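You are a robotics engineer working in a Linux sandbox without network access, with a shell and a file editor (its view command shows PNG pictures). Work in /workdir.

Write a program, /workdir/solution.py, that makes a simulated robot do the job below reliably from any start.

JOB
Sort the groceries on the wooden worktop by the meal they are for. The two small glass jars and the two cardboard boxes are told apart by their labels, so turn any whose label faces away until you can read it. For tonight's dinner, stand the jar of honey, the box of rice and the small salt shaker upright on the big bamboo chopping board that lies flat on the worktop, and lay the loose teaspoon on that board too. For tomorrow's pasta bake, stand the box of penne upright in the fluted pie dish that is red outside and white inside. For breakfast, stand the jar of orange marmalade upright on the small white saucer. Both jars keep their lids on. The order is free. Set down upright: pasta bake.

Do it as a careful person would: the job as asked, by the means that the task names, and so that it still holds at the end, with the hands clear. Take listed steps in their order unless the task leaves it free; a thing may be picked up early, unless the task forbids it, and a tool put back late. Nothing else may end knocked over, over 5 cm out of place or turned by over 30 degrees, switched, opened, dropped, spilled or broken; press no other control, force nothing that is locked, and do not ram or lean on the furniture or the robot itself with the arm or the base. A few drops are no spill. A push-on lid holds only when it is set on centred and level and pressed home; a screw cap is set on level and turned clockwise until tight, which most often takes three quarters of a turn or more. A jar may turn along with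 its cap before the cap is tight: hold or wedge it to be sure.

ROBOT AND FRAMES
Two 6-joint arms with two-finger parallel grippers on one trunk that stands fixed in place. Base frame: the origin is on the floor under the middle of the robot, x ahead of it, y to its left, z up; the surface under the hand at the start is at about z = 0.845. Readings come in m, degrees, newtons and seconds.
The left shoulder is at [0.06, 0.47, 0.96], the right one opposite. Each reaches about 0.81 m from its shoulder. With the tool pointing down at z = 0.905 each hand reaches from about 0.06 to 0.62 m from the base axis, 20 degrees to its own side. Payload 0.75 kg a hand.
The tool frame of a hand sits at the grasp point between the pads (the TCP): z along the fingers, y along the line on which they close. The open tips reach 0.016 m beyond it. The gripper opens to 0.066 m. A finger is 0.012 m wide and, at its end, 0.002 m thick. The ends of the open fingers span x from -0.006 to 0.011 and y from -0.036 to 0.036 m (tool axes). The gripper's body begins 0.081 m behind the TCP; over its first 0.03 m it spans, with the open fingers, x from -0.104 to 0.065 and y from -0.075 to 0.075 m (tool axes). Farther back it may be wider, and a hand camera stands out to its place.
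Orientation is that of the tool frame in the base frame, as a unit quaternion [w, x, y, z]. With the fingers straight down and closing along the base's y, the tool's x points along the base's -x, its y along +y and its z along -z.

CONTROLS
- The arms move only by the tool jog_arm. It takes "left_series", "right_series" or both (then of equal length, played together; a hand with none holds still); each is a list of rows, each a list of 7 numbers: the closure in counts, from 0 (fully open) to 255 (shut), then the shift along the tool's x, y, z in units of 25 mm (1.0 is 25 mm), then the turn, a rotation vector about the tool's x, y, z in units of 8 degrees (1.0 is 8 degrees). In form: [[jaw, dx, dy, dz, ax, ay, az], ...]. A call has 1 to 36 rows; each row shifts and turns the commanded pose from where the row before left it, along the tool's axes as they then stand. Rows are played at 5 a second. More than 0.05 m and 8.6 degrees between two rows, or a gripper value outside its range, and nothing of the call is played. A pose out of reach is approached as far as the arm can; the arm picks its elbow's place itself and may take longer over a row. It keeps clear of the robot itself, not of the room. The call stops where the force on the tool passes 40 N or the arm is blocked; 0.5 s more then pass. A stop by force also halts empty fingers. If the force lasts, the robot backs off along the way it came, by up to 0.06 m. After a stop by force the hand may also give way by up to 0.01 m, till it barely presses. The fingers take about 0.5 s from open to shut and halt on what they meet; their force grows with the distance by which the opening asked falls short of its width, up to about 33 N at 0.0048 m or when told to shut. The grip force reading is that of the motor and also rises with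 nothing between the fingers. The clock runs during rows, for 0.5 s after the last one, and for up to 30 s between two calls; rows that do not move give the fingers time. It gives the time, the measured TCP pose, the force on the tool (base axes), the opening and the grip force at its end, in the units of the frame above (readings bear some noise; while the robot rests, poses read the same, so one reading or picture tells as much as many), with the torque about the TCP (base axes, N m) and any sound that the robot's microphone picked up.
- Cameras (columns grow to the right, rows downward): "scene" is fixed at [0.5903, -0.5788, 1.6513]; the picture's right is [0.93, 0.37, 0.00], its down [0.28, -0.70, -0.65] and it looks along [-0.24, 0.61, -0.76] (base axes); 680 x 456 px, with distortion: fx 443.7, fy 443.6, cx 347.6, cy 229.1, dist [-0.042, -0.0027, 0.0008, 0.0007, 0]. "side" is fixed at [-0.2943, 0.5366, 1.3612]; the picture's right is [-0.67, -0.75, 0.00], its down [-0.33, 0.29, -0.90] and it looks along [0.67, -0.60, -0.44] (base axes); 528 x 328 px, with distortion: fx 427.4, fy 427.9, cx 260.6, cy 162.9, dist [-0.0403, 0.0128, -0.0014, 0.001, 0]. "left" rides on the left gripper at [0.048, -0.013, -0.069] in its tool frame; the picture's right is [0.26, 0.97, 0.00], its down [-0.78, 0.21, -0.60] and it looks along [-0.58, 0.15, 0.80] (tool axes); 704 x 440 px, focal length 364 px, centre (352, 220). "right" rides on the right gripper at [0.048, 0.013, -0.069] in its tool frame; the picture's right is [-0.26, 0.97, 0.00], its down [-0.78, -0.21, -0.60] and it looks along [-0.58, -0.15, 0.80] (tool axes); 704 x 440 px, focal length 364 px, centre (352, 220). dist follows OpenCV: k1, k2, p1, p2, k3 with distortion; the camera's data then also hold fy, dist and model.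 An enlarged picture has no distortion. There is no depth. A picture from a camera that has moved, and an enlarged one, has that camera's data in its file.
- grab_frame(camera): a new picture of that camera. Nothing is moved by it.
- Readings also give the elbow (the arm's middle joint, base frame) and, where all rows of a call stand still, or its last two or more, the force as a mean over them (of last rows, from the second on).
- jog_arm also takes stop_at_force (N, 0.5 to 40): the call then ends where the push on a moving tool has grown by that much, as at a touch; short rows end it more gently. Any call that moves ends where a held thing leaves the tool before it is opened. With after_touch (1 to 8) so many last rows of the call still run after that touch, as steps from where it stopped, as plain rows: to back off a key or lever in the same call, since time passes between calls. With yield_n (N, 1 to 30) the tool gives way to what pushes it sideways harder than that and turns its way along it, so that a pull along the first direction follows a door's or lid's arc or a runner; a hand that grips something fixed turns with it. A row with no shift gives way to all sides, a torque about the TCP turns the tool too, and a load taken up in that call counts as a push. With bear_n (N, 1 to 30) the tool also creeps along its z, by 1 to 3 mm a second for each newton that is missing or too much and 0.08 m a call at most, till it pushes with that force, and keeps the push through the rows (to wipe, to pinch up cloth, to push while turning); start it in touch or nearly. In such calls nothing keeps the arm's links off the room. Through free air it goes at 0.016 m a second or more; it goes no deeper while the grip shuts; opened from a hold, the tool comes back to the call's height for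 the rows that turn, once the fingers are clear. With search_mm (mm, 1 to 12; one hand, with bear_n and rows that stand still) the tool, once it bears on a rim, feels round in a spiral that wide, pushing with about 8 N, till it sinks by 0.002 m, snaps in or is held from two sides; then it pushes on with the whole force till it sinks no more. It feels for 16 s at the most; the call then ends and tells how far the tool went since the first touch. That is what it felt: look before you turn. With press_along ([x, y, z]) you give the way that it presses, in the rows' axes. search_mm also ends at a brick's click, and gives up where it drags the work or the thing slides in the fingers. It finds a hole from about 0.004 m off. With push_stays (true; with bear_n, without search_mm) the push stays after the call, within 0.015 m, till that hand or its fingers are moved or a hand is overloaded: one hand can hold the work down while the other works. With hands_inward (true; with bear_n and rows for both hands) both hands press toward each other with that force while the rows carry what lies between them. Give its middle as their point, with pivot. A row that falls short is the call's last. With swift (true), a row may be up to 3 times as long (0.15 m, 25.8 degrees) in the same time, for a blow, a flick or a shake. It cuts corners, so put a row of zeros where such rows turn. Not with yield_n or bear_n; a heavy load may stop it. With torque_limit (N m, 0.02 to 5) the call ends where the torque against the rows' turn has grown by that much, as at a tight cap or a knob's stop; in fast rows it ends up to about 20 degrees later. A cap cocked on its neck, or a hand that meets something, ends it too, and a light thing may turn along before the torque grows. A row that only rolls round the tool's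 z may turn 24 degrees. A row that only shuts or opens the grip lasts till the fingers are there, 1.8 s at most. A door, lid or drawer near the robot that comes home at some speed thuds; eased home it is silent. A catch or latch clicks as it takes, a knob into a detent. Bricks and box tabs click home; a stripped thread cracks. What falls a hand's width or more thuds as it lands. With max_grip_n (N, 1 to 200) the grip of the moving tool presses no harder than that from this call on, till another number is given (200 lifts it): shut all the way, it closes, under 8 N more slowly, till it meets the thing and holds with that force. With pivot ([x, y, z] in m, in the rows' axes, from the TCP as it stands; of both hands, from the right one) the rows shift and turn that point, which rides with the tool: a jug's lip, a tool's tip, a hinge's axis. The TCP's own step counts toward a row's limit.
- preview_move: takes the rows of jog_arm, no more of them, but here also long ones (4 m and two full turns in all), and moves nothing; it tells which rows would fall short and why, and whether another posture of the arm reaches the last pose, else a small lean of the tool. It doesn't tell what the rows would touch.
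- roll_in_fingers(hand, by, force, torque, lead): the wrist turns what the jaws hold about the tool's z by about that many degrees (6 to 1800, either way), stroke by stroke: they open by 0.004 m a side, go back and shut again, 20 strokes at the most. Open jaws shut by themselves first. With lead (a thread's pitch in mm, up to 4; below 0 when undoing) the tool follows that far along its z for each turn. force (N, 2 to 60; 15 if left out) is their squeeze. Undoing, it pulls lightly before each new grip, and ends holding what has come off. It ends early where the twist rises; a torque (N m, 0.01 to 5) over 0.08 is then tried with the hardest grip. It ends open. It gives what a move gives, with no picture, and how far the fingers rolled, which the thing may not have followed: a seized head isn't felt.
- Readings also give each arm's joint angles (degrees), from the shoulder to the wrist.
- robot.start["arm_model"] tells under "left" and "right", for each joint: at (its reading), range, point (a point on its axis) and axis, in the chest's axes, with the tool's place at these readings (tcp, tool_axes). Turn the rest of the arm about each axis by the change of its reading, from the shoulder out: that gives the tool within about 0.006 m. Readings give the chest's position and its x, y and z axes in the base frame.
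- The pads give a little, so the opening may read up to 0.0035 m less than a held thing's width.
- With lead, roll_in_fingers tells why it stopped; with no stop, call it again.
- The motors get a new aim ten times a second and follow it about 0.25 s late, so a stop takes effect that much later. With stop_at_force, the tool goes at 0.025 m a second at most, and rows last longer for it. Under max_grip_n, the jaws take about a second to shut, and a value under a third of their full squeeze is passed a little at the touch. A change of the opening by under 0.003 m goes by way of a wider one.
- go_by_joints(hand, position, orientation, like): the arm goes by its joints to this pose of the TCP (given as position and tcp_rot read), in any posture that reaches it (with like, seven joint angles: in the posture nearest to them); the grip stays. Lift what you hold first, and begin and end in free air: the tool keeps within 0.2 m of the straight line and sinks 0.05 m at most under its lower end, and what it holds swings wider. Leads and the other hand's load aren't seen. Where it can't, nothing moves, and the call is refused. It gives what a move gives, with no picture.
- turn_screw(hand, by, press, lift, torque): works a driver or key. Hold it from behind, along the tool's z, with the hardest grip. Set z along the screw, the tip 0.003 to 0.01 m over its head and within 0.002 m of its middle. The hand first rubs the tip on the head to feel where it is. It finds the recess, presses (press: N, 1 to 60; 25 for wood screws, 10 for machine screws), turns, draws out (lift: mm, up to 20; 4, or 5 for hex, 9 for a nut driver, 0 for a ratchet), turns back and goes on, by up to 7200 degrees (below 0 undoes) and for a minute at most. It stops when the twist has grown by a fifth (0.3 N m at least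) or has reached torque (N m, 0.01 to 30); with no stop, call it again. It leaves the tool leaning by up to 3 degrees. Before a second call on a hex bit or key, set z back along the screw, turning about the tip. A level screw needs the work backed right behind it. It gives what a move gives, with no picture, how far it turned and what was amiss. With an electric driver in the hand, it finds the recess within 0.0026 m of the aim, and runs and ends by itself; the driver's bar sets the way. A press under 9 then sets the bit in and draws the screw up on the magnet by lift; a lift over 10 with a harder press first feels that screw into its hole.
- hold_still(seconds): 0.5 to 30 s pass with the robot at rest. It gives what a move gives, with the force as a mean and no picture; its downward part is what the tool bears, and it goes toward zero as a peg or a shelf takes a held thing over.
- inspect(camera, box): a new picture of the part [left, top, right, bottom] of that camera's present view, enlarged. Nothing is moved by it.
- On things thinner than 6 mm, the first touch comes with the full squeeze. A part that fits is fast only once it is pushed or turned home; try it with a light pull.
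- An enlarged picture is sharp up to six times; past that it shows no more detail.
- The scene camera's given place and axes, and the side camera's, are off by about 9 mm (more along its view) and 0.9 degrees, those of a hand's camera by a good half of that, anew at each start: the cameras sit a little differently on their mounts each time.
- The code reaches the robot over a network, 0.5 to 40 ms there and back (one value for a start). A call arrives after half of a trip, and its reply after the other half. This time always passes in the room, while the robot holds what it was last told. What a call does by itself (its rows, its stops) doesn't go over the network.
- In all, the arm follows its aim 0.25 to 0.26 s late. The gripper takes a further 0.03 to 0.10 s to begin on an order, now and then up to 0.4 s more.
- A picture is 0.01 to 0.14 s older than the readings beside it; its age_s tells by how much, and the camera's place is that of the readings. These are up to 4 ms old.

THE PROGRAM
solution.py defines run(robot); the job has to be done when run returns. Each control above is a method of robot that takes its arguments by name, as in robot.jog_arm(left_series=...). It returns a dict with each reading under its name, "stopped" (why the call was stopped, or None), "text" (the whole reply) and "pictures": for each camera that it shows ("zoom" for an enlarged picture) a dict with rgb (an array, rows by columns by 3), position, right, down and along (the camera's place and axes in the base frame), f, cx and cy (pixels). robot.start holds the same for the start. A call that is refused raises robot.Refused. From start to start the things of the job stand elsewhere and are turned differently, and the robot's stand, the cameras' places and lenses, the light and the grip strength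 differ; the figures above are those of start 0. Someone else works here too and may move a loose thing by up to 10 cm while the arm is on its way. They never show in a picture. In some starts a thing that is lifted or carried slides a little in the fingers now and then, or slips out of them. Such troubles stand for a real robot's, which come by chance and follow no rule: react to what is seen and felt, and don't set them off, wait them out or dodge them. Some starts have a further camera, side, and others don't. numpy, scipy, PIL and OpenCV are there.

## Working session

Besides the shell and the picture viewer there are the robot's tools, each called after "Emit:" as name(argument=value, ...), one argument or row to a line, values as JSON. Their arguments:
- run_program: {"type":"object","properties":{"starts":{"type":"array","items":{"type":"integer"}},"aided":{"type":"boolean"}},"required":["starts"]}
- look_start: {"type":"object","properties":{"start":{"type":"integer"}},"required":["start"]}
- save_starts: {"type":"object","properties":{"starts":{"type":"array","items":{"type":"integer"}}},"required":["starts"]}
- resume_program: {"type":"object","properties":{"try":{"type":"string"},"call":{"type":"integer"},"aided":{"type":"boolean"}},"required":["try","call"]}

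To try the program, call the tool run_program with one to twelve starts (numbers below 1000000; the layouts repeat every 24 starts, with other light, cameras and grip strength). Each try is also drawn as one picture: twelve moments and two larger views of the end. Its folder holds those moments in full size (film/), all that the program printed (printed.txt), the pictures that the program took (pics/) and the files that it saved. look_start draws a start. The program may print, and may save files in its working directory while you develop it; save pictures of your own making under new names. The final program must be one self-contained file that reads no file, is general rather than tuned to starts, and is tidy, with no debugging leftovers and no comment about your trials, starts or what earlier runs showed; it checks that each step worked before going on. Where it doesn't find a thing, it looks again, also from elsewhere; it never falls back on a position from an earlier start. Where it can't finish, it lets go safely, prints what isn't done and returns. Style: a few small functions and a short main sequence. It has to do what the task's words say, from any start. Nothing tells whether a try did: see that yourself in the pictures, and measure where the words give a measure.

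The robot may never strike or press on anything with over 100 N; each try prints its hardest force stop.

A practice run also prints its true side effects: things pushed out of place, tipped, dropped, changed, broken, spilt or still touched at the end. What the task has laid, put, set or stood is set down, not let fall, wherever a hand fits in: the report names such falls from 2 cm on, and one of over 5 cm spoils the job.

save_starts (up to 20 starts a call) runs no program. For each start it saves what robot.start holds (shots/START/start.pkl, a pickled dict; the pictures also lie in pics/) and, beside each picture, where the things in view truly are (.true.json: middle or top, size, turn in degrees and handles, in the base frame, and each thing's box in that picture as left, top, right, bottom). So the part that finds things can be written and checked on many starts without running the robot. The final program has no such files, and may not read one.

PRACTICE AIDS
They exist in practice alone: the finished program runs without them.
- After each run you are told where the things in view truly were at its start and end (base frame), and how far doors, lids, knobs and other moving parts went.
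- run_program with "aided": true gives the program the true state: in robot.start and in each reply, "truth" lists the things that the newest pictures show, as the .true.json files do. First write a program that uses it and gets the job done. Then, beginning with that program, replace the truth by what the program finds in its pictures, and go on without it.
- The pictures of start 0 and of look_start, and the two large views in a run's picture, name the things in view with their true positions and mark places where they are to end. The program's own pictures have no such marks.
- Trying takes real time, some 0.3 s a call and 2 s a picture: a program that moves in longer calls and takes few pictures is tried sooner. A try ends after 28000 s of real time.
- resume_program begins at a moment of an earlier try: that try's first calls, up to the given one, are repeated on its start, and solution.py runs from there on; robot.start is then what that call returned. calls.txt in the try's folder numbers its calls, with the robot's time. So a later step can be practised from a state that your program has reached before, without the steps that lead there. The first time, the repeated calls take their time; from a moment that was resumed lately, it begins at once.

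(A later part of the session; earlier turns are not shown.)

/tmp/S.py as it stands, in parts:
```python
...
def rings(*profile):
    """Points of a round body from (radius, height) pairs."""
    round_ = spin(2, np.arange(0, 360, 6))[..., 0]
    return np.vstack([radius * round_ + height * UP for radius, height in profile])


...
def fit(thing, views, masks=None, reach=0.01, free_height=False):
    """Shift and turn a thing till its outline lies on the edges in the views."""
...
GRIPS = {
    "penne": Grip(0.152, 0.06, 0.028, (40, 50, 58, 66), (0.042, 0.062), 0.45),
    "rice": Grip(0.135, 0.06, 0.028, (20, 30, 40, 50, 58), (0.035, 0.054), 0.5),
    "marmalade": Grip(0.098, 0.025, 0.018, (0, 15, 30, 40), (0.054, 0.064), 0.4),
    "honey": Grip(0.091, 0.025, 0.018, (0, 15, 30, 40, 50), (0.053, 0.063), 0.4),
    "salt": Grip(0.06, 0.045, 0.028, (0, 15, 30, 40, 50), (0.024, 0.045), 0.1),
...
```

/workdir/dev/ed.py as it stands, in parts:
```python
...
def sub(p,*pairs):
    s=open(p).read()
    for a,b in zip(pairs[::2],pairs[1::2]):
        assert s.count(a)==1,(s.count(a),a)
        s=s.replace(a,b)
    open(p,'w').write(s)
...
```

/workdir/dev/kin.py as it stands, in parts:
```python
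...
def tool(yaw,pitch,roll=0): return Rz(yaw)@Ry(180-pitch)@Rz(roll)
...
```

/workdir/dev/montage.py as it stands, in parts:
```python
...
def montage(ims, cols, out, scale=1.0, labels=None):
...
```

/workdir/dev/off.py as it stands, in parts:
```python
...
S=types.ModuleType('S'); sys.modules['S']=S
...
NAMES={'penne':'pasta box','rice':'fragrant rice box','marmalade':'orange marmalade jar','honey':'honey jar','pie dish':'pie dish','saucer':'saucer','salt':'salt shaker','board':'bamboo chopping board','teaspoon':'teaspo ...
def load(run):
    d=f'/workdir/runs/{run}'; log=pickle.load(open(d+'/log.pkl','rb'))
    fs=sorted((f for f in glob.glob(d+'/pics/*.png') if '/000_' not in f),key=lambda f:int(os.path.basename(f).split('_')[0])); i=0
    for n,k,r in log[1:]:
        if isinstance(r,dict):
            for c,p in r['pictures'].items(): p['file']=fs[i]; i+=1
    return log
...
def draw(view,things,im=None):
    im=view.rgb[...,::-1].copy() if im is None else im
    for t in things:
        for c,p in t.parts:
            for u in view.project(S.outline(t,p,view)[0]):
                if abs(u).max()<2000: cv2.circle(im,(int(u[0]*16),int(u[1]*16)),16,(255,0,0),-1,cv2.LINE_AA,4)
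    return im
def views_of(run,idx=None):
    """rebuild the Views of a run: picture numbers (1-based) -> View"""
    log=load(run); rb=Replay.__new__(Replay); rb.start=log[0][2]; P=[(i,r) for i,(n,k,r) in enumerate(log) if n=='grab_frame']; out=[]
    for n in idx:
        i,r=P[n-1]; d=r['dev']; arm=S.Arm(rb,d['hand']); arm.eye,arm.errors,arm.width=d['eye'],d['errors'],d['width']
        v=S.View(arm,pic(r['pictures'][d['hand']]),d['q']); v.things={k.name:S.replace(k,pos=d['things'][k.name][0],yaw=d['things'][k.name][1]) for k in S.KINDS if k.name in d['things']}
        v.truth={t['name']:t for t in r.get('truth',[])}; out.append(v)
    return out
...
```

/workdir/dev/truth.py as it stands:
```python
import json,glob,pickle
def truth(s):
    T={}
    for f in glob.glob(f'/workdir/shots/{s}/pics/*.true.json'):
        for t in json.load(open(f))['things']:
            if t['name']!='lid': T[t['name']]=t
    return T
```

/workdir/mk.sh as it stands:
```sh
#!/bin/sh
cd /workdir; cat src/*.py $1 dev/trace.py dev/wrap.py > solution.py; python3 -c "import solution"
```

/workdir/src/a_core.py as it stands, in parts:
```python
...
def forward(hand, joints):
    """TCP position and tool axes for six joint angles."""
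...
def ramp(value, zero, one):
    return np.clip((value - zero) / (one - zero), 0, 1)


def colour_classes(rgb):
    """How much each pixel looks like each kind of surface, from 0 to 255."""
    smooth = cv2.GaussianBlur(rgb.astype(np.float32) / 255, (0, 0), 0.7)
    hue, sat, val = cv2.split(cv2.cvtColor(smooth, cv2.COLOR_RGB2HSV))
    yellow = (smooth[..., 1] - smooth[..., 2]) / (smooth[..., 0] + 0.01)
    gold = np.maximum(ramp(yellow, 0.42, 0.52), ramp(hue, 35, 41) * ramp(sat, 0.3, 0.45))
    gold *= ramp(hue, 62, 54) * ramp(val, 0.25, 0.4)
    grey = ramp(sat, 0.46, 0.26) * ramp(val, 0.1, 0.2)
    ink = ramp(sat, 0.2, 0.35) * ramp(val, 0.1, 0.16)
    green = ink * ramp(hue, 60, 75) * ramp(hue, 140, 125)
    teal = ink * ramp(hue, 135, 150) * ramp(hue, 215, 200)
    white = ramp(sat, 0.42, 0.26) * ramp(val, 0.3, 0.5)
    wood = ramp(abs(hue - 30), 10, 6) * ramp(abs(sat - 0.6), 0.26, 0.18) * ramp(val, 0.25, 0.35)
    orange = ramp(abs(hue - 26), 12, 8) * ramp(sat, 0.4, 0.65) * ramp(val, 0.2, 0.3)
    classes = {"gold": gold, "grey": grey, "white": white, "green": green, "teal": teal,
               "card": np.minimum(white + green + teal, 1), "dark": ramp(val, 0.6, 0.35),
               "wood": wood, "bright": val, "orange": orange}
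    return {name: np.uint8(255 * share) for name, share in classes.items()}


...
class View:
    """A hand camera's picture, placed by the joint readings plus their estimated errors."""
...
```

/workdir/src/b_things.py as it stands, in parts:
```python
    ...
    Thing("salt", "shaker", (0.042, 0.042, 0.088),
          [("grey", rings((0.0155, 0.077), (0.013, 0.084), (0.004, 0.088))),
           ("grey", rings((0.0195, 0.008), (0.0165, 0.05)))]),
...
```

View /workdir/runs/016_start23/film.png

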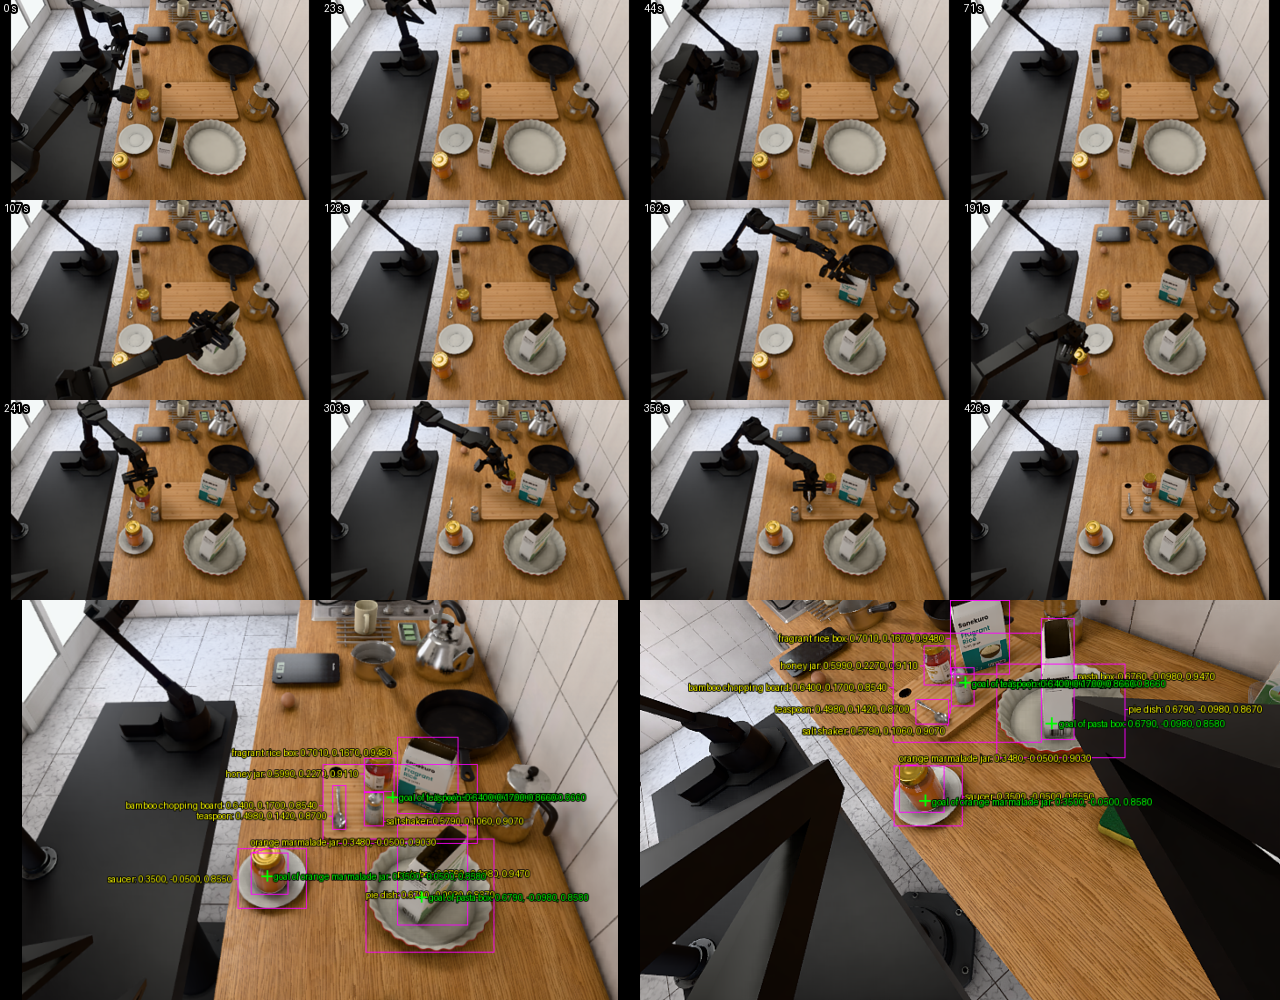

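```bash
cd /workdir && cat dev/inhand.py dev/off.py dev/montage.py; ls runs/016_start20/pics | tail -12; grep -B3 -A1 "SUNK 1[36]" runs/016_start{19,20}/trace.txt | cut -c1-220
```

```text
from off import *
H={k.name:k.size[2] for k in S.KINDS}; H.update(marmalade=.103,honey=.096); K={k.name:k for k in S.KINDS}
S.View.read_grain=lambda s:None
def held_views(run):
    log=load(run); P=[(i,r) for i,(n,k,r) in enumerate(log) if n=='grab_frame']
    idx=[n+1 for n,(i,r) in enumerate(P) if 'dev' in r and log[i-1][2][r['dev']['hand']+'_grip_force']>5 and r['dev']['width']>.02]
    for n,v in zip(idx,views_of(run,idx)):
        c=[(np.linalg.norm(v.truth[t]['centre']-v.tcp),k) for k,t in NAMES.items() if t in v.truth and k in S.PLACES]
        if c: yield n,v,min(c)[1]
if __name__=='__main__':
  R={}
  for run in sys.argv[1:]:
    for n,v,nm in held_views(run):
        T=v.truth[NAMES[nm]]; t=S.replace(K[nm],pos=v.tcp+v.tool@S.PAD-S.GRIPS[nm].spot,yaw=S.bearing(v.tool[:,1])+90)
        f=S.fit(t,[v],reach=.012,free_height=True); f0=S.fit(t,[v],reach=.003,free_height=True)
        R.setdefault(nm,[]).append('%.0f>%.0f(%.0f,%.0f)'%((T['centre'][2]-H[nm]/2-t.pos[2])*1e3,(f.pos[2]-t.pos[2])*1e3,f.match*100,f0.match*100))
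  for k,v in R.items(): print(k,' '.join(v))
"""offline helpers: load the sources and a run's log"""
import sys,glob,pickle,types,os,time; sys.path.insert(0,'/workdir/dev')
import numpy as np, cv2
from montage import montage
from truth import truth
np.set_printoptions(suppress=True,linewidth=200,precision=3)
S=types.ModuleType('S'); sys.modules['S']=S
_src=''.join(open(f).read() for f in sorted(glob.glob('/workdir/src/*.py'))); open('/tmp/S.py','w').write(_src)
exec(compile(_src,'/tmp/S.py','exec'),S.__dict__)
NAMES={'penne':'pasta box','rice':'fragrant rice box','marmalade':'orange marmalade jar','honey':'honey jar','pie dish':'pie dish','saucer':'saucer','salt':'salt shaker','board':'bamboo chopping board','teaspoon':'teaspoon'}
def load(run):
    d=f'/workdir/runs/{run}'; log=pickle.load(open(d+'/log.pkl','rb'))
    fs=sorted((f for f in glob.glob(d+'/pics/*.png') if '/000_' not in f),key=lambda f:int(os.path.basename(f).split('_')[0])); i=0
    for n,k,r in log[1:]:
        if isinstance(r,dict):
            for c,p in r['pictures'].items(): p['file']=fs[i]; i+=1
    return log
def pic(p): return {**p,'rgb':cv2.imread(p['file'])[...,::-1].copy()} if p['rgb'] is None else p
class Replay:
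    class Refused(Exception): pass
    def __init__(s,run): s.log=load(run); s.start=s.log[0][2]; s.i=0
    def __getattr__(s,n):
        def f(**k):
            s.i+=1; m,_,r=s.log[s.i]; assert m==n,(s.i,m,n)
            if isinstance(r,str): raise s.Refused(r)
            return {**r,'pictures':{c:pic(p) for c,p in r['pictures'].items()}}
        return f
def draw(view,things,im=None):
    im=view.rgb[...,::-1].copy() if im is None else im
    for t in things:
        for c,p in t.parts:
            for u in view.project(S.outline(t,p,view)[0]):
                if abs(u).max()<2000: cv2.circle(im,(int(u[0]*16),int(u[1]*16)),16,(255,0,0),-1,cv2.LINE_AA,4)
    return im
def views_of(run,idx=None):
    """rebuild the Views of a run: picture numbers (1-based) -> View"""
    log=load(run); rb=Replay.__new__(Replay); rb.start=log[0][2]; P=[(i,r) for i,(n,k,r) in enumerate(log) if n=='grab_frame']; out=[]
    for n in idx:
        i,r=P[n-1]; d=r['dev']; arm=S.Arm(rb,d['hand']); arm.eye,arm.errors,arm.width=d['eye'],d['errors'],d['width']
        v=S.View(arm,pic(r['pictures'][d['hand']]),d['q']); v.things={k.name:S.replace(k,pos=d['things'][k.name][0],yaw=d['things'][k.name][1]) for k in S.KINDS if k.name in d['things']}
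        v.truth={t['name']:t for t in r.get('truth',[])}; out.append(v)
    return out
def files(run): return [p['file'] for n,k,r in load(run)[1:] if isinstance(r,dict) for p in r['pictures'].values()]
import sys, cv2, numpy as np
def montage(ims, cols, out, scale=1.0, labels=None):
    ims=[cv2.imread(i) if isinstance(i,str) else i.copy() for i in ims]
    h=max(i.shape[0] for i in ims); w=max(i.shape[1] for i in ims)
    rows=(len(ims)+cols-1)//cols
    M=np.zeros((rows*h,cols*w,3),np.uint8)
    for k,i in enumerate(ims):
        if i.ndim==2: i=cv2.cvtColor(i,cv2.COLOR_GRAY2BGR)
        if labels: cv2.putText(i,str(labels[k]),(5,22),0,0.7,(0,0,0),4); cv2.putText(i,str(labels[k]),(5,22),0,0.7,(0,255,255),2)
        M[(k//cols)*h:(k//cols)*h+i.shape[0],(k%cols)*w:(k%cols)*w+i.shape[1]]=i
    if scale!=1: M=cv2.resize(M,None,fx=scale,fy=scale,interpolation=cv2.INTER_AREA if scale<1 else cv2.INTER_CUBIC)
    cv2.imwrite(out,M)
if __name__=='__main__':
    out,cols,scale=sys.argv[1],int(sys.argv[2]),float(sys.argv[3])
    fs=sys.argv[4:]
    montage(fs,cols,out,scale,[f.replace('shots/','').replace('/pics/',' ').replace('.png','')[-28:] for f in fs])
321_right.json
321_right.png
326_left.json
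326_left.png
329_right.json
329_right.png
331_left.json
331_left.png
358_left.json
358_left.png
360_right.json
360_right.png
runs/016_start19/trace.txt-[344 p83]     grip 0 w 35.1 [0.3053 0.0746 0.9077]
runs/016_start19/trace.txt-[345 p83]     follow 9  at [0.307 0.074 0.956] off [-1.5  0.1 -3.1] dq [ 0.1  0.   0.6 -0.1 -0.7  0.1] F [ -1.   1. -12.] w 35.1
runs/016_start19/trace.txt-[347 p84]   fit salt 0.20 e(4,-7) shift [  4.8  -6.1 -14.8] 0.0 errs [-1.21 -0.09  0.15  3.47 -0.25 -1.06]
runs/016_start19/trace.txt:[347 p84]   SUNK 13 [1, [0.891, 0.98]] 0.891
runs/016_start19/trace.txt-[348 p84]     follow 16  at [0.537 0.1   0.969] off [-0.2  3.  -2.1] dq [-0.1 -0.3  0.9 -0.3 -0.3  0.2] F [-12.  13.  -4.] w 34.9
--
runs/016_start20/trace.txt-[287 p67]     grip 0 w 35.7 [0.4129 0.0187 0.9074]
runs/016_start20/trace.txt-[288 p67]     follow 9  at [0.413 0.018 0.955] off [-0.5 -0.5 -2.7] dq [-0.   0.3 -0.2  0.6  0.2 -0.7] F [ -1.   1. -11.] w 35.7
runs/016_start20/trace.txt-[290 p68]   fit salt 0.19 e(7,-4) shift [  7.5  -8.7 -17.8] 0.0 errs [-0.2  -0.33  0.53 -0.78  0.09 -1.2 ]
runs/016_start20/trace.txt:[290 p68]   SUNK 16 [0, [0.891, 0.979]] 0.891
runs/016_start20/trace.txt-[291 p68]     follow 10  at [0.516 0.11  0.97 ] off [ 0.5  0.  -2.8] dq [-0.1  0.3  0.1  0.2 -0.3 -0.1] F [ 15. -16.  -3.] w 35.7
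runs/016_start20/trace.txt-[293 p69] calm penne 0.99 rice 1.00 marma 0.99 honey 0.97 pie d 1.00 sauce 0.99 board 0.98 teasp 0.90
runs/016_start20/trace.txt-[295 p70]   fit salt 0.12 e(9,-2) shift [ 11.3  -5.1 -15.2] 0.0 errs [-0.2  -0.33  0.53 -0.78  0.09 -1.2 ]
runs/016_start20/trace.txt:[295 p70]   SUNK 13 [0, [0.905, 0.994]] 0.907
runs/016_start20/trace.txt-[296 p70]     follow 6  at [0.516 0.11  0.952] off [1.1 1.3 1.3] dq [-0.2 -0.2  0.1 -0.2 -0.2 -0. ] F [ 2. -4.  5.] w 35.7
```

```bash
cd /workdir && cat > dev/inhand.py <<'EOF'
from off import *
K={k.name:k for k in S.KINDS}; H={k.name:k.size[2] for k in S.KINDS}; H.update(marmalade=.103,honey=.096)
S.View.read_grain=lambda s:None
def held_views(run):
    log=load(run); P=[(i,r) for i,(n,k,r) in enumerate(log) if n=='grab_frame']
    idx=[n+1 for n,(i,r) in enumerate(P) if 'dev' in r and log[i-1][2][r['dev']['hand']+'_grip_force']>5 and r['dev']['width']<.064]
    for n in idx:
        v,=views_of(run,[n])
        c=[(np.linalg.norm(v.truth[t]['centre']-v.tcp),k) for k,t in NAMES.items() if t in v.truth and k in S.PLACES]
        if c: yield n,v,min(c)[1]
if __name__=='__main__':
  D=[]
  for run in sys.argv[1:]:
    try:
      for n,v,nm in held_views(run):
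        if nm in('salt',): 
            v.arm.robot=None; v.things=None; D.append((run,n,v,nm))
    except Exception as e: print(run,repr(e))
  pickle.dump(D,open('/tmp/inhand.pkl','wb')); print(len(D))
EOF
PYTHONPATH=dev python3 dev/inhand.py $(ls runs | grep -E "^01[3456]_") 
cat > dev/ih2.py <<'EOF'
from inhand import *
D=pickle.load(open('/tmp/inhand.pkl','rb')); ims=[];L=[]
for run,n,v,nm in D:
    T=v.truth[NAMES[nm]]; t=S.replace(K[nm],pos=v.tcp+v.tool@S.PAD-S.GRIPS[nm].height*S.UP)
    f=S.fit(t,[v],reach=.012,free_height=True)
    lean=np.degrees(np.arccos(-v.tool[2,2]))
    ims.append(draw(v,[f])[100:400,200:500]); L.append('%s l%.0f %.0f>%.0f'%(run[1:3]+'/'+run[9:],lean,(T['centre'][2]-H[nm]/2-t.pos[2])*1e3,(f.pos[2]-t.pos[2])*1e3))
montage(ims[-24:],6,'view/ih.png',1,L[-24:]); print(L)
EOF
PYTHONPATH=dev python3 dev/ih2.py
```

```text
Traceback (most recent call last):
  File "/workdir/dev/inhand.py", line 1, in <module>
    from off import *
  File "/workdir/dev/off.py", line 3, in <module>
    import numpy as np, cv2
ModuleNotFoundError: No module named 'cv2'
Traceback (most recent call last):
  File "/workdir/dev/ih2.py", line 1, in <module>
    from inhand import *
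  File "/workdir/dev/inhand.py", line 1, in <module>
    from off import *
  File "/workdir/dev/off.py", line 3, in <module>
    import numpy as np, cv2
ModuleNotFoundError: No module named 'cv2'
```

View /workdir/view/ih.png

```text
The path /workdir/view/ih.png does not exist. Please provide a valid path.
```

```bash
cd /workdir && echo $PYTHONPATH; python3 dev/inhand.py $(ls runs | grep -E "^01[3456]_") && python3 dev/ih2.py
```

```text
014_start11 FileNotFoundError(2, 'No such file or directory')
014_start7 FileNotFoundError(2, 'No such file or directory')
42
['14/10 l50 1>-2', '14/10 l50 1>-1', '14/10 l50 1>-2', '14/12 l30 0>3', '14/12 l30 0>3', '14/13 l15 1>-1', '14/13 l15 0>1', '14/13 l15 1>1', '14/14 l30 1>5', '14/14 l30 1>5', '14/14 l30 2>5', '14/6 l40 -1>1', '14/6 l40 -1>1', '14/8 l40 2>2', '14/8 l40 2>3', '14/8 l40 3>-12', '14/8 l40 3>-10', '14/9 l50 -0>0', '14/9 l50 -0>0', '14/9 l50 0>0', '15/11 l30 5>-19', '15/15 l40 -2>1', '15/16 l30 1>3', '15/17 l30 1>-1', '15/6 l40 -19>-21', '15/7 l15 0>2', '16/17 l30 1>5', '16/17 l30 1>4', '16/18 l15 1>5', '16/18 l15 2>2', '16/19 l30 3>-20', '16/19 l30 -3>-1', '16/20 l40 2>-15', '16/20 l40 2>3', '16/21 l15 1>-3', '16/21 l15 1>2', '16/22 l30 2>4', '16/22 l30 2>3', '16/23 l40 -2>2', '16/23 l40 -2>-3', '16/6 l30 1>-4', '16/6 l30 0>-6']
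```

View /workdir/view/ih.png

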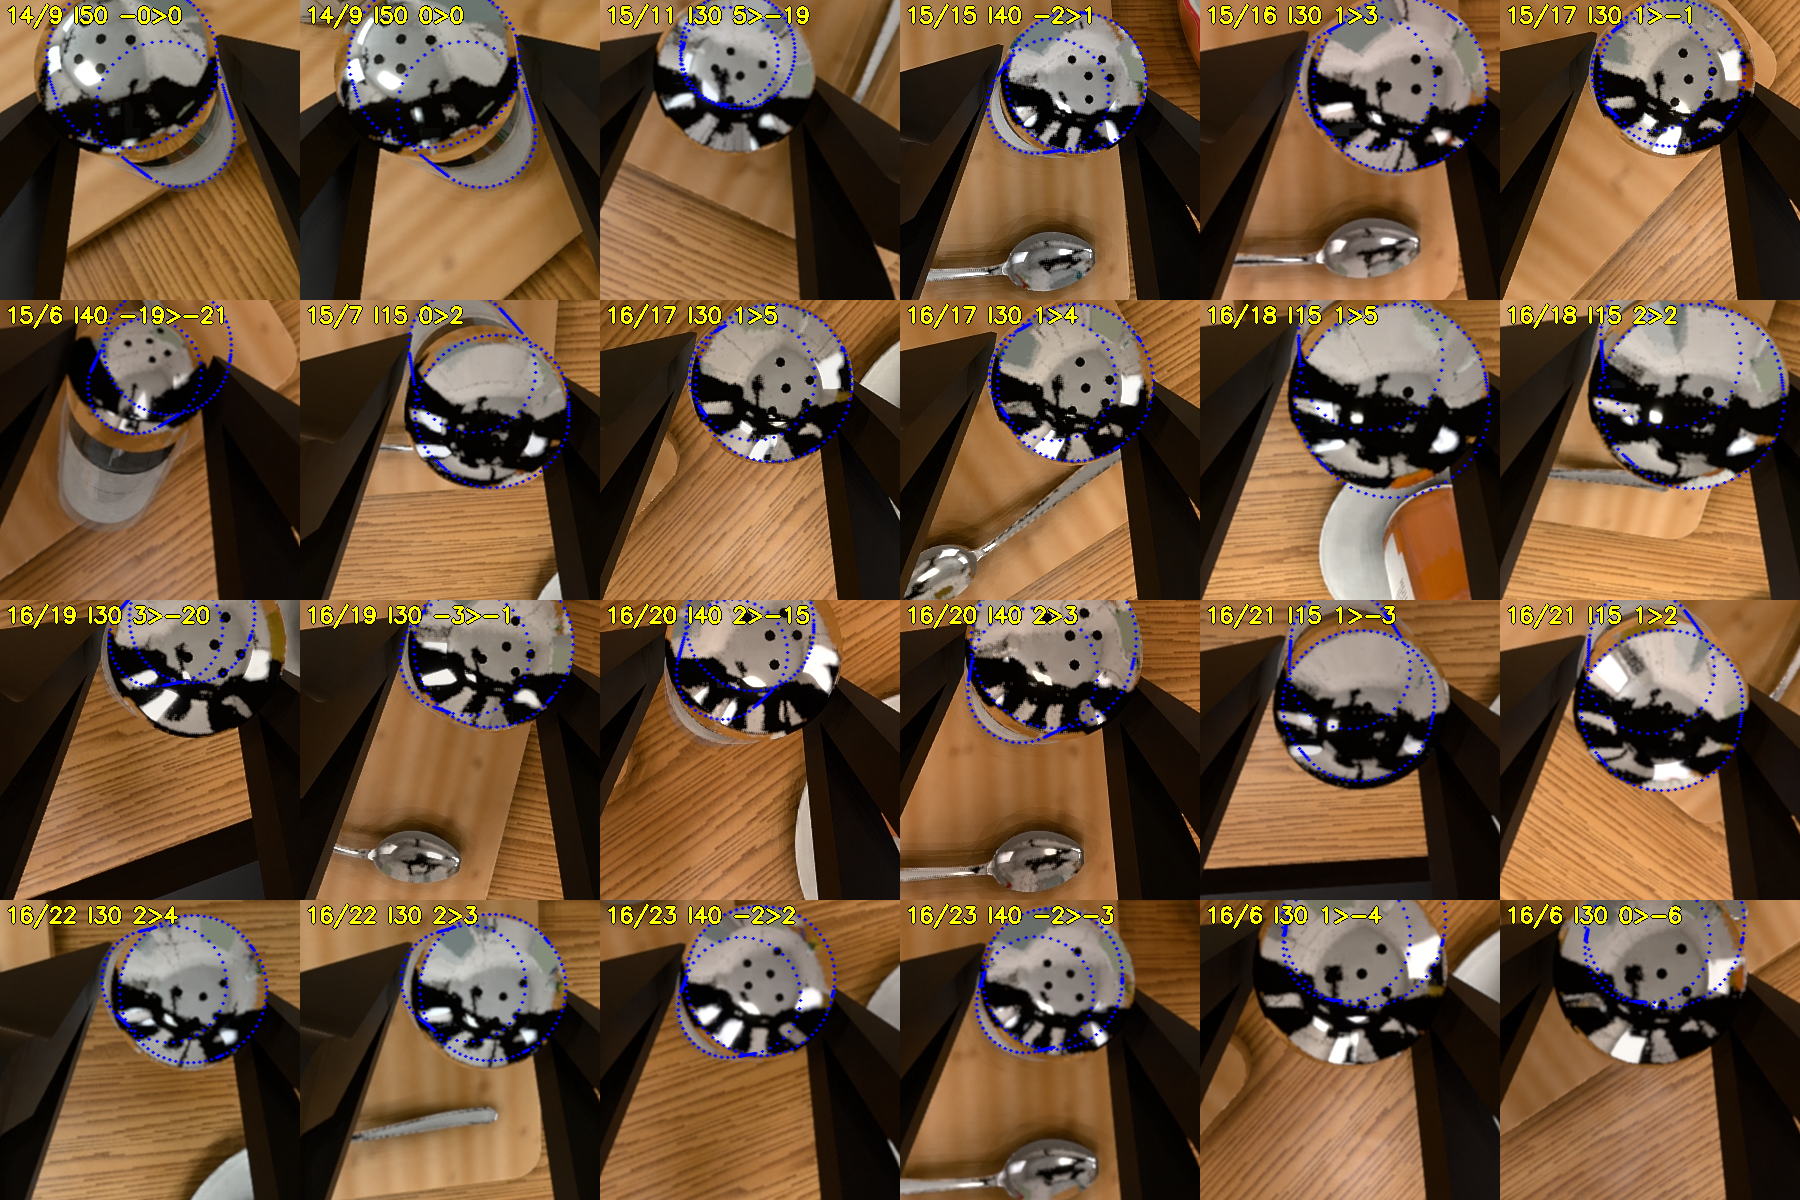

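```bash
cd /workdir && cat > dev/ih3.py <<'EOF'
from inhand import *
D=pickle.load(open('/tmp/inhand.pkl','rb')); ims=[];L=[]
k=K['salt']; k=S.replace(k,parts=[('chrome',k.parts[0][1]),k.parts[1]])
for run,n,v,nm in D:
    val=v.classes['bright']/255; v.classes['chrome']=np.maximum(v.classes['grey'],np.uint8(255*S.ramp(val,.2,.1)))
    T=v.truth[NAMES[nm]]; t=S.replace(k,pos=v.tcp+v.tool@S.PAD-S.GRIPS[nm].height*S.UP)
    lean=np.degrees(np.arccos(-v.tool[2,2])); r=[]
    for d in ([0,0,0],[.002,0,.003],[0,-.002,.004],[-.002,.002,-.002]):
        f=S.fit(S.replace(t,pos=t.pos+d),[v],reach=.012,free_height=True); r.append('%.0f(%.0f)'%((f.pos[2]-t.pos[2])*1e3,f.match*100))
    print('%s l%.0f %.0f>'%(run[1:3]+'/'+run[9:],lean,(T['centre'][2]-H[nm]/2-t.pos[2])*1e3),*r)
EOF
python3 dev/ih3.py; cat dev/cal.py
```

```text
14/10 l50 1> -2(26) -1(27) -2(26) 0(25)
14/10 l50 1> -2(28) -2(28) -2(28) -2(26)
14/10 l50 1> -2(28) -2(28) -2(28) -2(27)
14/12 l30 0> 3(42) 3(39) 3(38) -3(20)
14/12 l30 0> 3(43) 3(42) 3(42) -1(27)
14/13 l15 1> 1(35) 0(35) 1(34) 1(34)
14/13 l15 0> 2(35) 1(35) 1(35) 1(35)
14/13 l15 1> 0(30) 0(29) 1(27) 0(30)
14/14 l30 1> 5(39) 4(40) -5(34) 4(33)
14/14 l30 1> 5(45) 5(46) 5(47) 5(45)
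14/14 l30 2> 5(40) 5(35) 5(35) 6(38)
14/6 l40 -1> 3(29) 3(29) 2(29) 3(28)
14/6 l40 -1> 1(31) 1(31) 1(32) 1(31)
14/8 l40 2> 5(29) 5(28) 5(28) 5(29)
14/8 l40 2> 3(29) 3(30) 3(29) 3(30)
14/8 l40 3> 4(24) 4(25) 5(25) 5(24)
14/8 l40 3> 5(25) 5(25) 0(22) -3(21)
14/9 l50 -0> 0(27) 0(26) -0(26) 0(27)
14/9 l50 -0> 0(32) 0(31) 0(32) 0(32)
14/9 l50 0> 1(30) 0(30) 0(29) 0(30)
15/11 l30 5> 7(33) 7(32) 7(33) 7(32)
15/15 l40 -2> 1(39) 1(38) 1(39) 1(39)
15/16 l30 1> 4(35) 4(36) 4(35) 4(36)
15/17 l30 1> -1(32) -1(31) 4(33) 5(35)
15/6 l40 -19> -7(21) -4(22) -6(21) -14(22)
15/7 l15 0> 1(30) 1(30) 1(31) 1(30)
16/17 l30 1> 5(44) 5(43) 4(43) 4(43)
16/17 l30 1> 4(37) 4(42) 4(44) 5(37)
16/18 l15 1> 5(27) 5(27) 5(26) 5(26)
16/18 l15 2> 2(30) 2(30) 2(30) 2(30)
16/19 l30 3> 9(17) 6(33) 7(32) 6(16)
16/19 l30 -3> -0(40) -1(41) -1(40) -1(40)
16/20 l40 2> 4(25) 2(25) 4(25) 4(25)
16/20 l40 2> 4(27) 4(27) -0(27) 4(27)
16/21 l15 1> 1(37) 1(37) 1(37) 0(37)
16/21 l15 1> 2(36) 2(36) 2(36) 2(35)
16/22 l30 2> 5(36) 6(36) 5(35) 5(36)
16/22 l30 2> 5(36) 6(40) 6(41) 6(41)
16/23 l40 -2> 1(36) 1(37) 2(39) 1(38)
16/23 l40 -2> 1(41) 1(41) 1(41) 1(41)
16/6 l30 1> 6(29) 6(29) 6(29) 5(28)
16/6 l30 0> 5(24) -0(10) -5(12) 5(23)
"""replay the calibration of runs with the present sources; print errors against the truth"""
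from off import *
import resource
for run in sys.argv[1:]:
    rb=Replay(run); top=S.Worktop(rb); t=time.process_time()
    rb.i=next(i for i,(n,k,r) in enumerate(rb.log) if n=='grab_frame')-3
    top.calibrate(); T=truth(int(run.split('start')[1])%24)
    print(run,' | '.join('%s %.2f (%.0f,%.0f)'%(n[:4],q.match,*(q.pos[:2]-T[NAMES[n]]['centre'][:2])*1e3) for n,q in top.things.items()),len(top.things),top.unread,'%.0fs'%(time.process_time()-t),resource.getrusage(resource.RUSAGE_SELF).ru_maxrss//1024,'MB'); del top,rb
```

```bash
cd /workdir && cat > dev/ih4.py <<'EOF'
from inhand import *
k0=K['salt']; k1=S.replace(k0,parts=[('chrome',k0.parts[0][1]),k0.parts[1]])
for run in sys.argv[1:]:
    log=load(run); P=[(i,r) for i,(n,k,r) in enumerate(log) if n=='grab_frame']
    for n,(i,r) in enumerate(P):
        if 'dev' in r and 'salt' in r['dev']['things'] and r['dev']['width']>.064:
            p=r['dev']['things']['salt'][0]; tcp=S.forward(r['dev']['hand'],r['dev']['q']+r['dev']['errors'])[0]
            if np.linalg.norm((p-tcp)[:2])<.03:
                v,=views_of(run,[n+1]); val=v.classes['bright']/255; v.classes['chrome']=np.maximum(v.classes['grey'],np.uint8(255*S.ramp(val,.2,.1)))
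                o=[]
                for k in (k0,k1):
                    o.append(' '.join('(%.1f,%.1f)%.2f'%(*(f.pos-p)[:2]*1e3,f.match) for f in [S.fit(S.replace(k,pos=p+d),[v],reach=.012) for d in ([0,0,0],[.004,.002,0],[-.002,-.005,0])]))
                print(run,n+1,' | '.join(o))
EOF
python3 dev/ih4.py $(ls runs | grep -E "^01[56]_")
```

```text
015_start11 76 (0.4,1.3)0.39 (-0.2,2.1)0.39 (1.2,2.1)0.32 | (0.4,1.3)0.39 (-0.2,2.1)0.39 (1.2,2.1)0.32
015_start11 86 (0.4,1.1)0.34 (0.3,1.0)0.35 (0.3,1.0)0.34 | (0.4,1.1)0.34 (0.3,1.0)0.35 (0.3,1.0)0.34
015_start15 102 (0.2,0.8)0.48 (0.3,0.7)0.48 (0.3,0.7)0.47 | (0.2,0.8)0.48 (0.3,0.7)0.48 (0.3,0.7)0.48
015_start15 103 (0.2,0.8)0.47 (0.1,0.9)0.47 (0.1,0.8)0.47 | (0.2,0.8)0.47 (0.1,0.9)0.47 (0.1,0.8)0.47
015_start16 54 (0.0,-1.7)0.48 (0.1,-1.7)0.47 (0.1,-1.8)0.47 | (0.0,-1.7)0.48 (0.1,-1.7)0.47 (0.1,-1.8)0.47
015_start17 78 (0.6,0.8)0.42 (0.5,0.9)0.40 (0.4,1.0)0.40 | (0.6,0.8)0.42 (0.5,0.9)0.40 (0.4,1.0)0.40
015_start6 110 (1.3,1.5)0.36 (1.4,1.6)0.36 (1.2,1.6)0.36 | (1.3,1.5)0.36 (1.4,1.6)0.36 (1.2,1.6)0.36
015_start7 128 (0.6,-0.8)0.29 (0.7,-0.8)0.30 (-1.1,0.9)0.27 | (0.6,-0.9)0.30 (0.4,-1.0)0.30 (0.5,-0.9)0.30
015_start7 129 (0.6,-0.9)0.35 (-0.7,1.0)0.32 (0.5,-0.9)0.34 | (0.2,-1.1)0.31 (0.4,-1.0)0.32 (0.1,-1.1)0.32
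016_start17 55 (0.4,-0.6)0.36 (0.3,-0.6)0.37 (0.3,-0.5)0.37 | (0.4,-0.6)0.36 (0.3,-0.6)0.37 (0.3,-0.5)0.37
016_start18 79 (0.4,0.0)0.40 (0.3,-0.1)0.39 (0.3,0.0)0.40 | (0.2,0.0)0.40 (0.3,-0.1)0.40 (0.3,-0.1)0.40
016_start19 81 (0.6,0.4)0.43 (0.4,0.5)0.42 (0.6,0.4)0.42 | (0.6,0.4)0.43 (0.4,0.5)0.43 (0.6,0.4)0.42
016_start19 82 (0.4,0.4)0.46 (0.4,0.3)0.45 (0.4,0.3)0.44 | (0.4,0.4)0.46 (0.4,0.3)0.45 (0.4,0.3)0.45
016_start20 66 (0.2,0.2)0.43 (0.4,0.3)0.44 (0.3,0.1)0.43 | (0.2,0.2)0.43 (0.4,0.3)0.44 (0.3,0.1)0.43
016_start21 56 (0.0,-0.2)0.40 (-0.1,-0.2)0.39 (-0.1,-0.1)0.41 | (-0.2,-0.4)0.44 (-0.3,-0.4)0.44 (-0.3,-0.3)0.44
016_start22 80 (0.6,0.0)0.44 (0.2,0.2)0.40 (0.4,0.1)0.44 | (0.6,0.0)0.44 (0.2,0.2)0.40 (0.4,0.1)0.44
016_start22 81 (0.8,0.0)0.42 (0.8,0.1)0.43 (0.8,0.1)0.43 | (0.8,0.0)0.42 (0.8,0.1)0.43 (0.8,0.1)0.43
016_start23 66 (0.4,0.4)0.49 (0.4,0.5)0.50 (0.4,0.5)0.50 | (0.4,0.4)0.49 (0.4,0.5)0.50 (0.4,0.5)0.50
016_start6 68 (2.1,1.1)0.35 (1.9,1.6)0.33 (2.3,1.2)0.30 | (2.1,1.1)0.35 (1.9,1.6)0.33 (2.3,1.2)0.30
```

```bash
cd /workdir && cat dev/ed.py && python3 - <<'EOF'
import sys; sys.path.insert(0,'dev')
from ed import *
sub(A,'''"wood": wood, "bright": val, "orange": orange}''','''"chrome": np.maximum(grey, ramp(val, 0.2, 0.1)),
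               "wood": wood, "bright": val, "orange": orange}''')
sub(B,'''[("grey", rings((0.0155, 0.077)''','''[("chrome", rings((0.0155, 0.077)''')
EOF
OMP_NUM_THREADS=1 python3 dev/cal.py 016_start6 016_start17 016_start18 016_start19 & OMP_NUM_THREADS=1 python3 dev/cal.py 016_start2{0,1,2,3}; wait
```

```text
A,B,C,D=('/workdir/src/%s.py'%n for n in ('a_core','b_things','c_plan','d_job'))
def sub(p,*pairs):
    s=open(p).read()
    for a,b in zip(pairs[::2],pairs[1::2]):
        assert s.count(a)==1,(s.count(a),a)
        s=s.replace(a,b)
    open(p,'w').write(s)
def cut(p,a,b,new):
    s=open(p).read(); i=s.index(a); k=s.index(b,i) if b else len(s); open(p,'w').write(s[:i]+new+s[k:])
016_start6 penn 0.00 (-2,0) | rice 0.00 (-5,1) | marm 0.00 (-1,0) | hone 0.00 (-5,3) | pie  0.00 (-0,1) | sauc 0.00 (-2,-0) | salt 0.00 (-3,0) | boar 0.00 (-4,2) | teas 0.00 (-4,1) 9 {'marmalade'} 15s 327 MB
016_start17 penn 0.00 (-1,-6) | rice 0.00 (2,-4) | marm 0.00 (-1,-5) | hone 0.00 (2,-4) | pie  0.00 (1,-7) | sauc 0.00 (0,-4) | salt 0.00 (-0,-6) | boar 0.00 (1,-6) | teas 0.00 (1,-5) 9 set() 17s 337 MB
016_start18 penn 0.00 (8,7) | rice 0.00 (3,8) | marm 0.00 (8,7) | hone 0.00 (5,8) | pie  0.00 (10,10) | sauc 0.00 (7,6) | salt 0.00 (6,8) | boar 0.00 (4,10) | teas 0.00 (3,6) 9 {'honey', 'marmalade'} 16s 337 MB
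016_start19 penn 0.00 (-0,-3) | rice 0.00 (-0,-3) | marm 0.00 (-1,-2) | hone 0.00 (-2,-2) | pie  0.00 (1,-4) | sauc 0.00 (-1,-3) | salt 0.00 (-1,-3) | boar 0.00 (-0,-4) | teas 0.00 (-0,-3) 9 {'marmalade'} 17s 337 MB
016_start20 penn 0.00 (2,2) | rice 0.00 (-4,3) | marm 0.00 (1,1) | hone 0.00 (-1,5) | pie  0.00 (4,4) | sauc 0.00 (1,2) | salt 0.00 (-0,3) | boar 0.00 (-2,4) | teas 0.00 (-1,3) 9 {'marmalade'} 17s 325 MB
016_start21 penn 0.00 (-4,-1) | rice 0.00 (-0,8) | marm 0.00 (-4,-1) | hone 0.00 (-3,3) | pie  0.00 (-1,-2) | sauc 0.00 (-4,0) | salt 0.00 (-3,-0) | boar 0.00 (-2,-0) | teas 0.00 (-3,-1) 9 set() 17s 329 MB
016_start22 penn 0.00 (-2,-1) | rice 0.00 (-2,-0) | marm 0.00 (-2,-1) | hone 0.00 (-2,-0) | pie  0.00 (-0,-1) | sauc 0.00 (-2,-1) | salt 0.00 (-2,-1) | boar 0.00 (-2,-0) | teas 0.00 (-1,-1) 9 {'honey', 'rice', 'marmalade'} 16s 329 MB
016_start23 penn 0.00 (1,-4) | rice 0.00 (2,-3) | marm 0.00 (-2,-2) | hone 0.00 (-1,-3) | pie  0.00 (2,-5) | sauc 0.00 (0,-3) | salt 0.00 (1,-3) | boar 0.00 (1,-5) | teas 0.00 (1,-1) 9 {'honey'} 16s 338 MB
```

```bash
cd /workdir && OMP_NUM_THREADS=1 timeout 570 python3 dev/t9.py $(seq 24 71) > /tmp/t9.txt; grep -E "NONE|HALF" /tmp/t9.txt; wc -l /tmp/t9.txt
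```

```text
27 [0.59 0.22] r 3 l50 >0 (5,0) | Tm 0 | m 2 r15 | h 3 l15 >-45 (-4,5) | t 5 l-15 >-90 (-12,-2) | s 7 l15 >-15 (-6,-4) | HALF p 11 [ 0.28 -0.18] | p 6 r58 20s
30 [0.69 0.17] p 8 r66 | r 9 l58 >-15 (1,2) | Tm 1 | m 2 r15 | h 7 l30 >0 (-8,5) | t 11 l-30 >-180 (-8,-6) | HALF s 4 [0.34 0.09] | s 5 l30 >15 (-14,0) 10s
31 [0.59 0.17] p 5 r66 | r 4 l50 >-45 (5,0) | Tm 1 | m 2 r0 | HALF h 7 [0.361 0.131] | Th 5 | h 3 l30 >0 (-4,5) | t 3 l0 >90 (-14,-2) | s 4 l30 >0 (-6,-6) 15s
54 [0.69 0.17] p 7 r66 | r 11 l58 >-30 (1,2) | Tm 1 | m 2 r15 | h 7 l30 >0 (-8,5) | t 11 l-30 >-180 (-8,-6) | HALF s 12 [0.34 0.12] | s 5 l30 >15 (-14,0) 16s
59 [0.59 0.07] p 5 r40 | r 9 l50 >-15 (3,2) | Tm 1 | m 2 r0 | HALF h 8 [0.347 0.038] | Th 6 | h 7 l30 >-15 (-6,5) | t 10 l-30 >-180 (-8,-4) | s 6 l40 >30 (-12,1) 19s
62 [0.59 0.17] p 5 r58 | r 4 l50 >-15 (5,0) | Tm 0 | m 2 r0 | HALF h 7 [0.364 0.157] | Th 6 | h 4 l30 >-60 (-4,5) | t 3 l0 >-90 (-14,-2) | s 3 l30 >-15 (-6,-6) 28s
69 [0.59 0.12] p 5 r50 | r 8 l58 >-45 (5,0) | m 2 r0 | HALF h 4 [0.332 0.084] | Th 3 | h 3 l30 >-60 (-4,5) | t 4 l0 >90 (-14,-2) | s 3 l40 >-15 (-6,-6) 18s
70 [0.59 0.17] p 5 r66 | r 11 l58 >0 (5,0) | m 2 r0 | HALF h 6 [0.362 0.256] | Th 5 | h 3 l15 >-45 (-4,5) | t 3 l0 >90 (-14,-2) | s 3 l30 >-15 (-6,-6) 26s
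71 [0.64 0.17] p 6 r66 | r 7 l58 >-15 (5,0) | Tm 0 | m 2 r0 | HALF h 7 [0.388 0.139] | Th 7 | h 4 l30 >-60 (-4,5) | t 3 l0 >90 (-14,-2) | s 4 l30 >-15 (-6,-6) 21s
48 /tmp/t9.txt
```

```bash
cd /workdir && ./mk.sh
```

```text
(no output)
```

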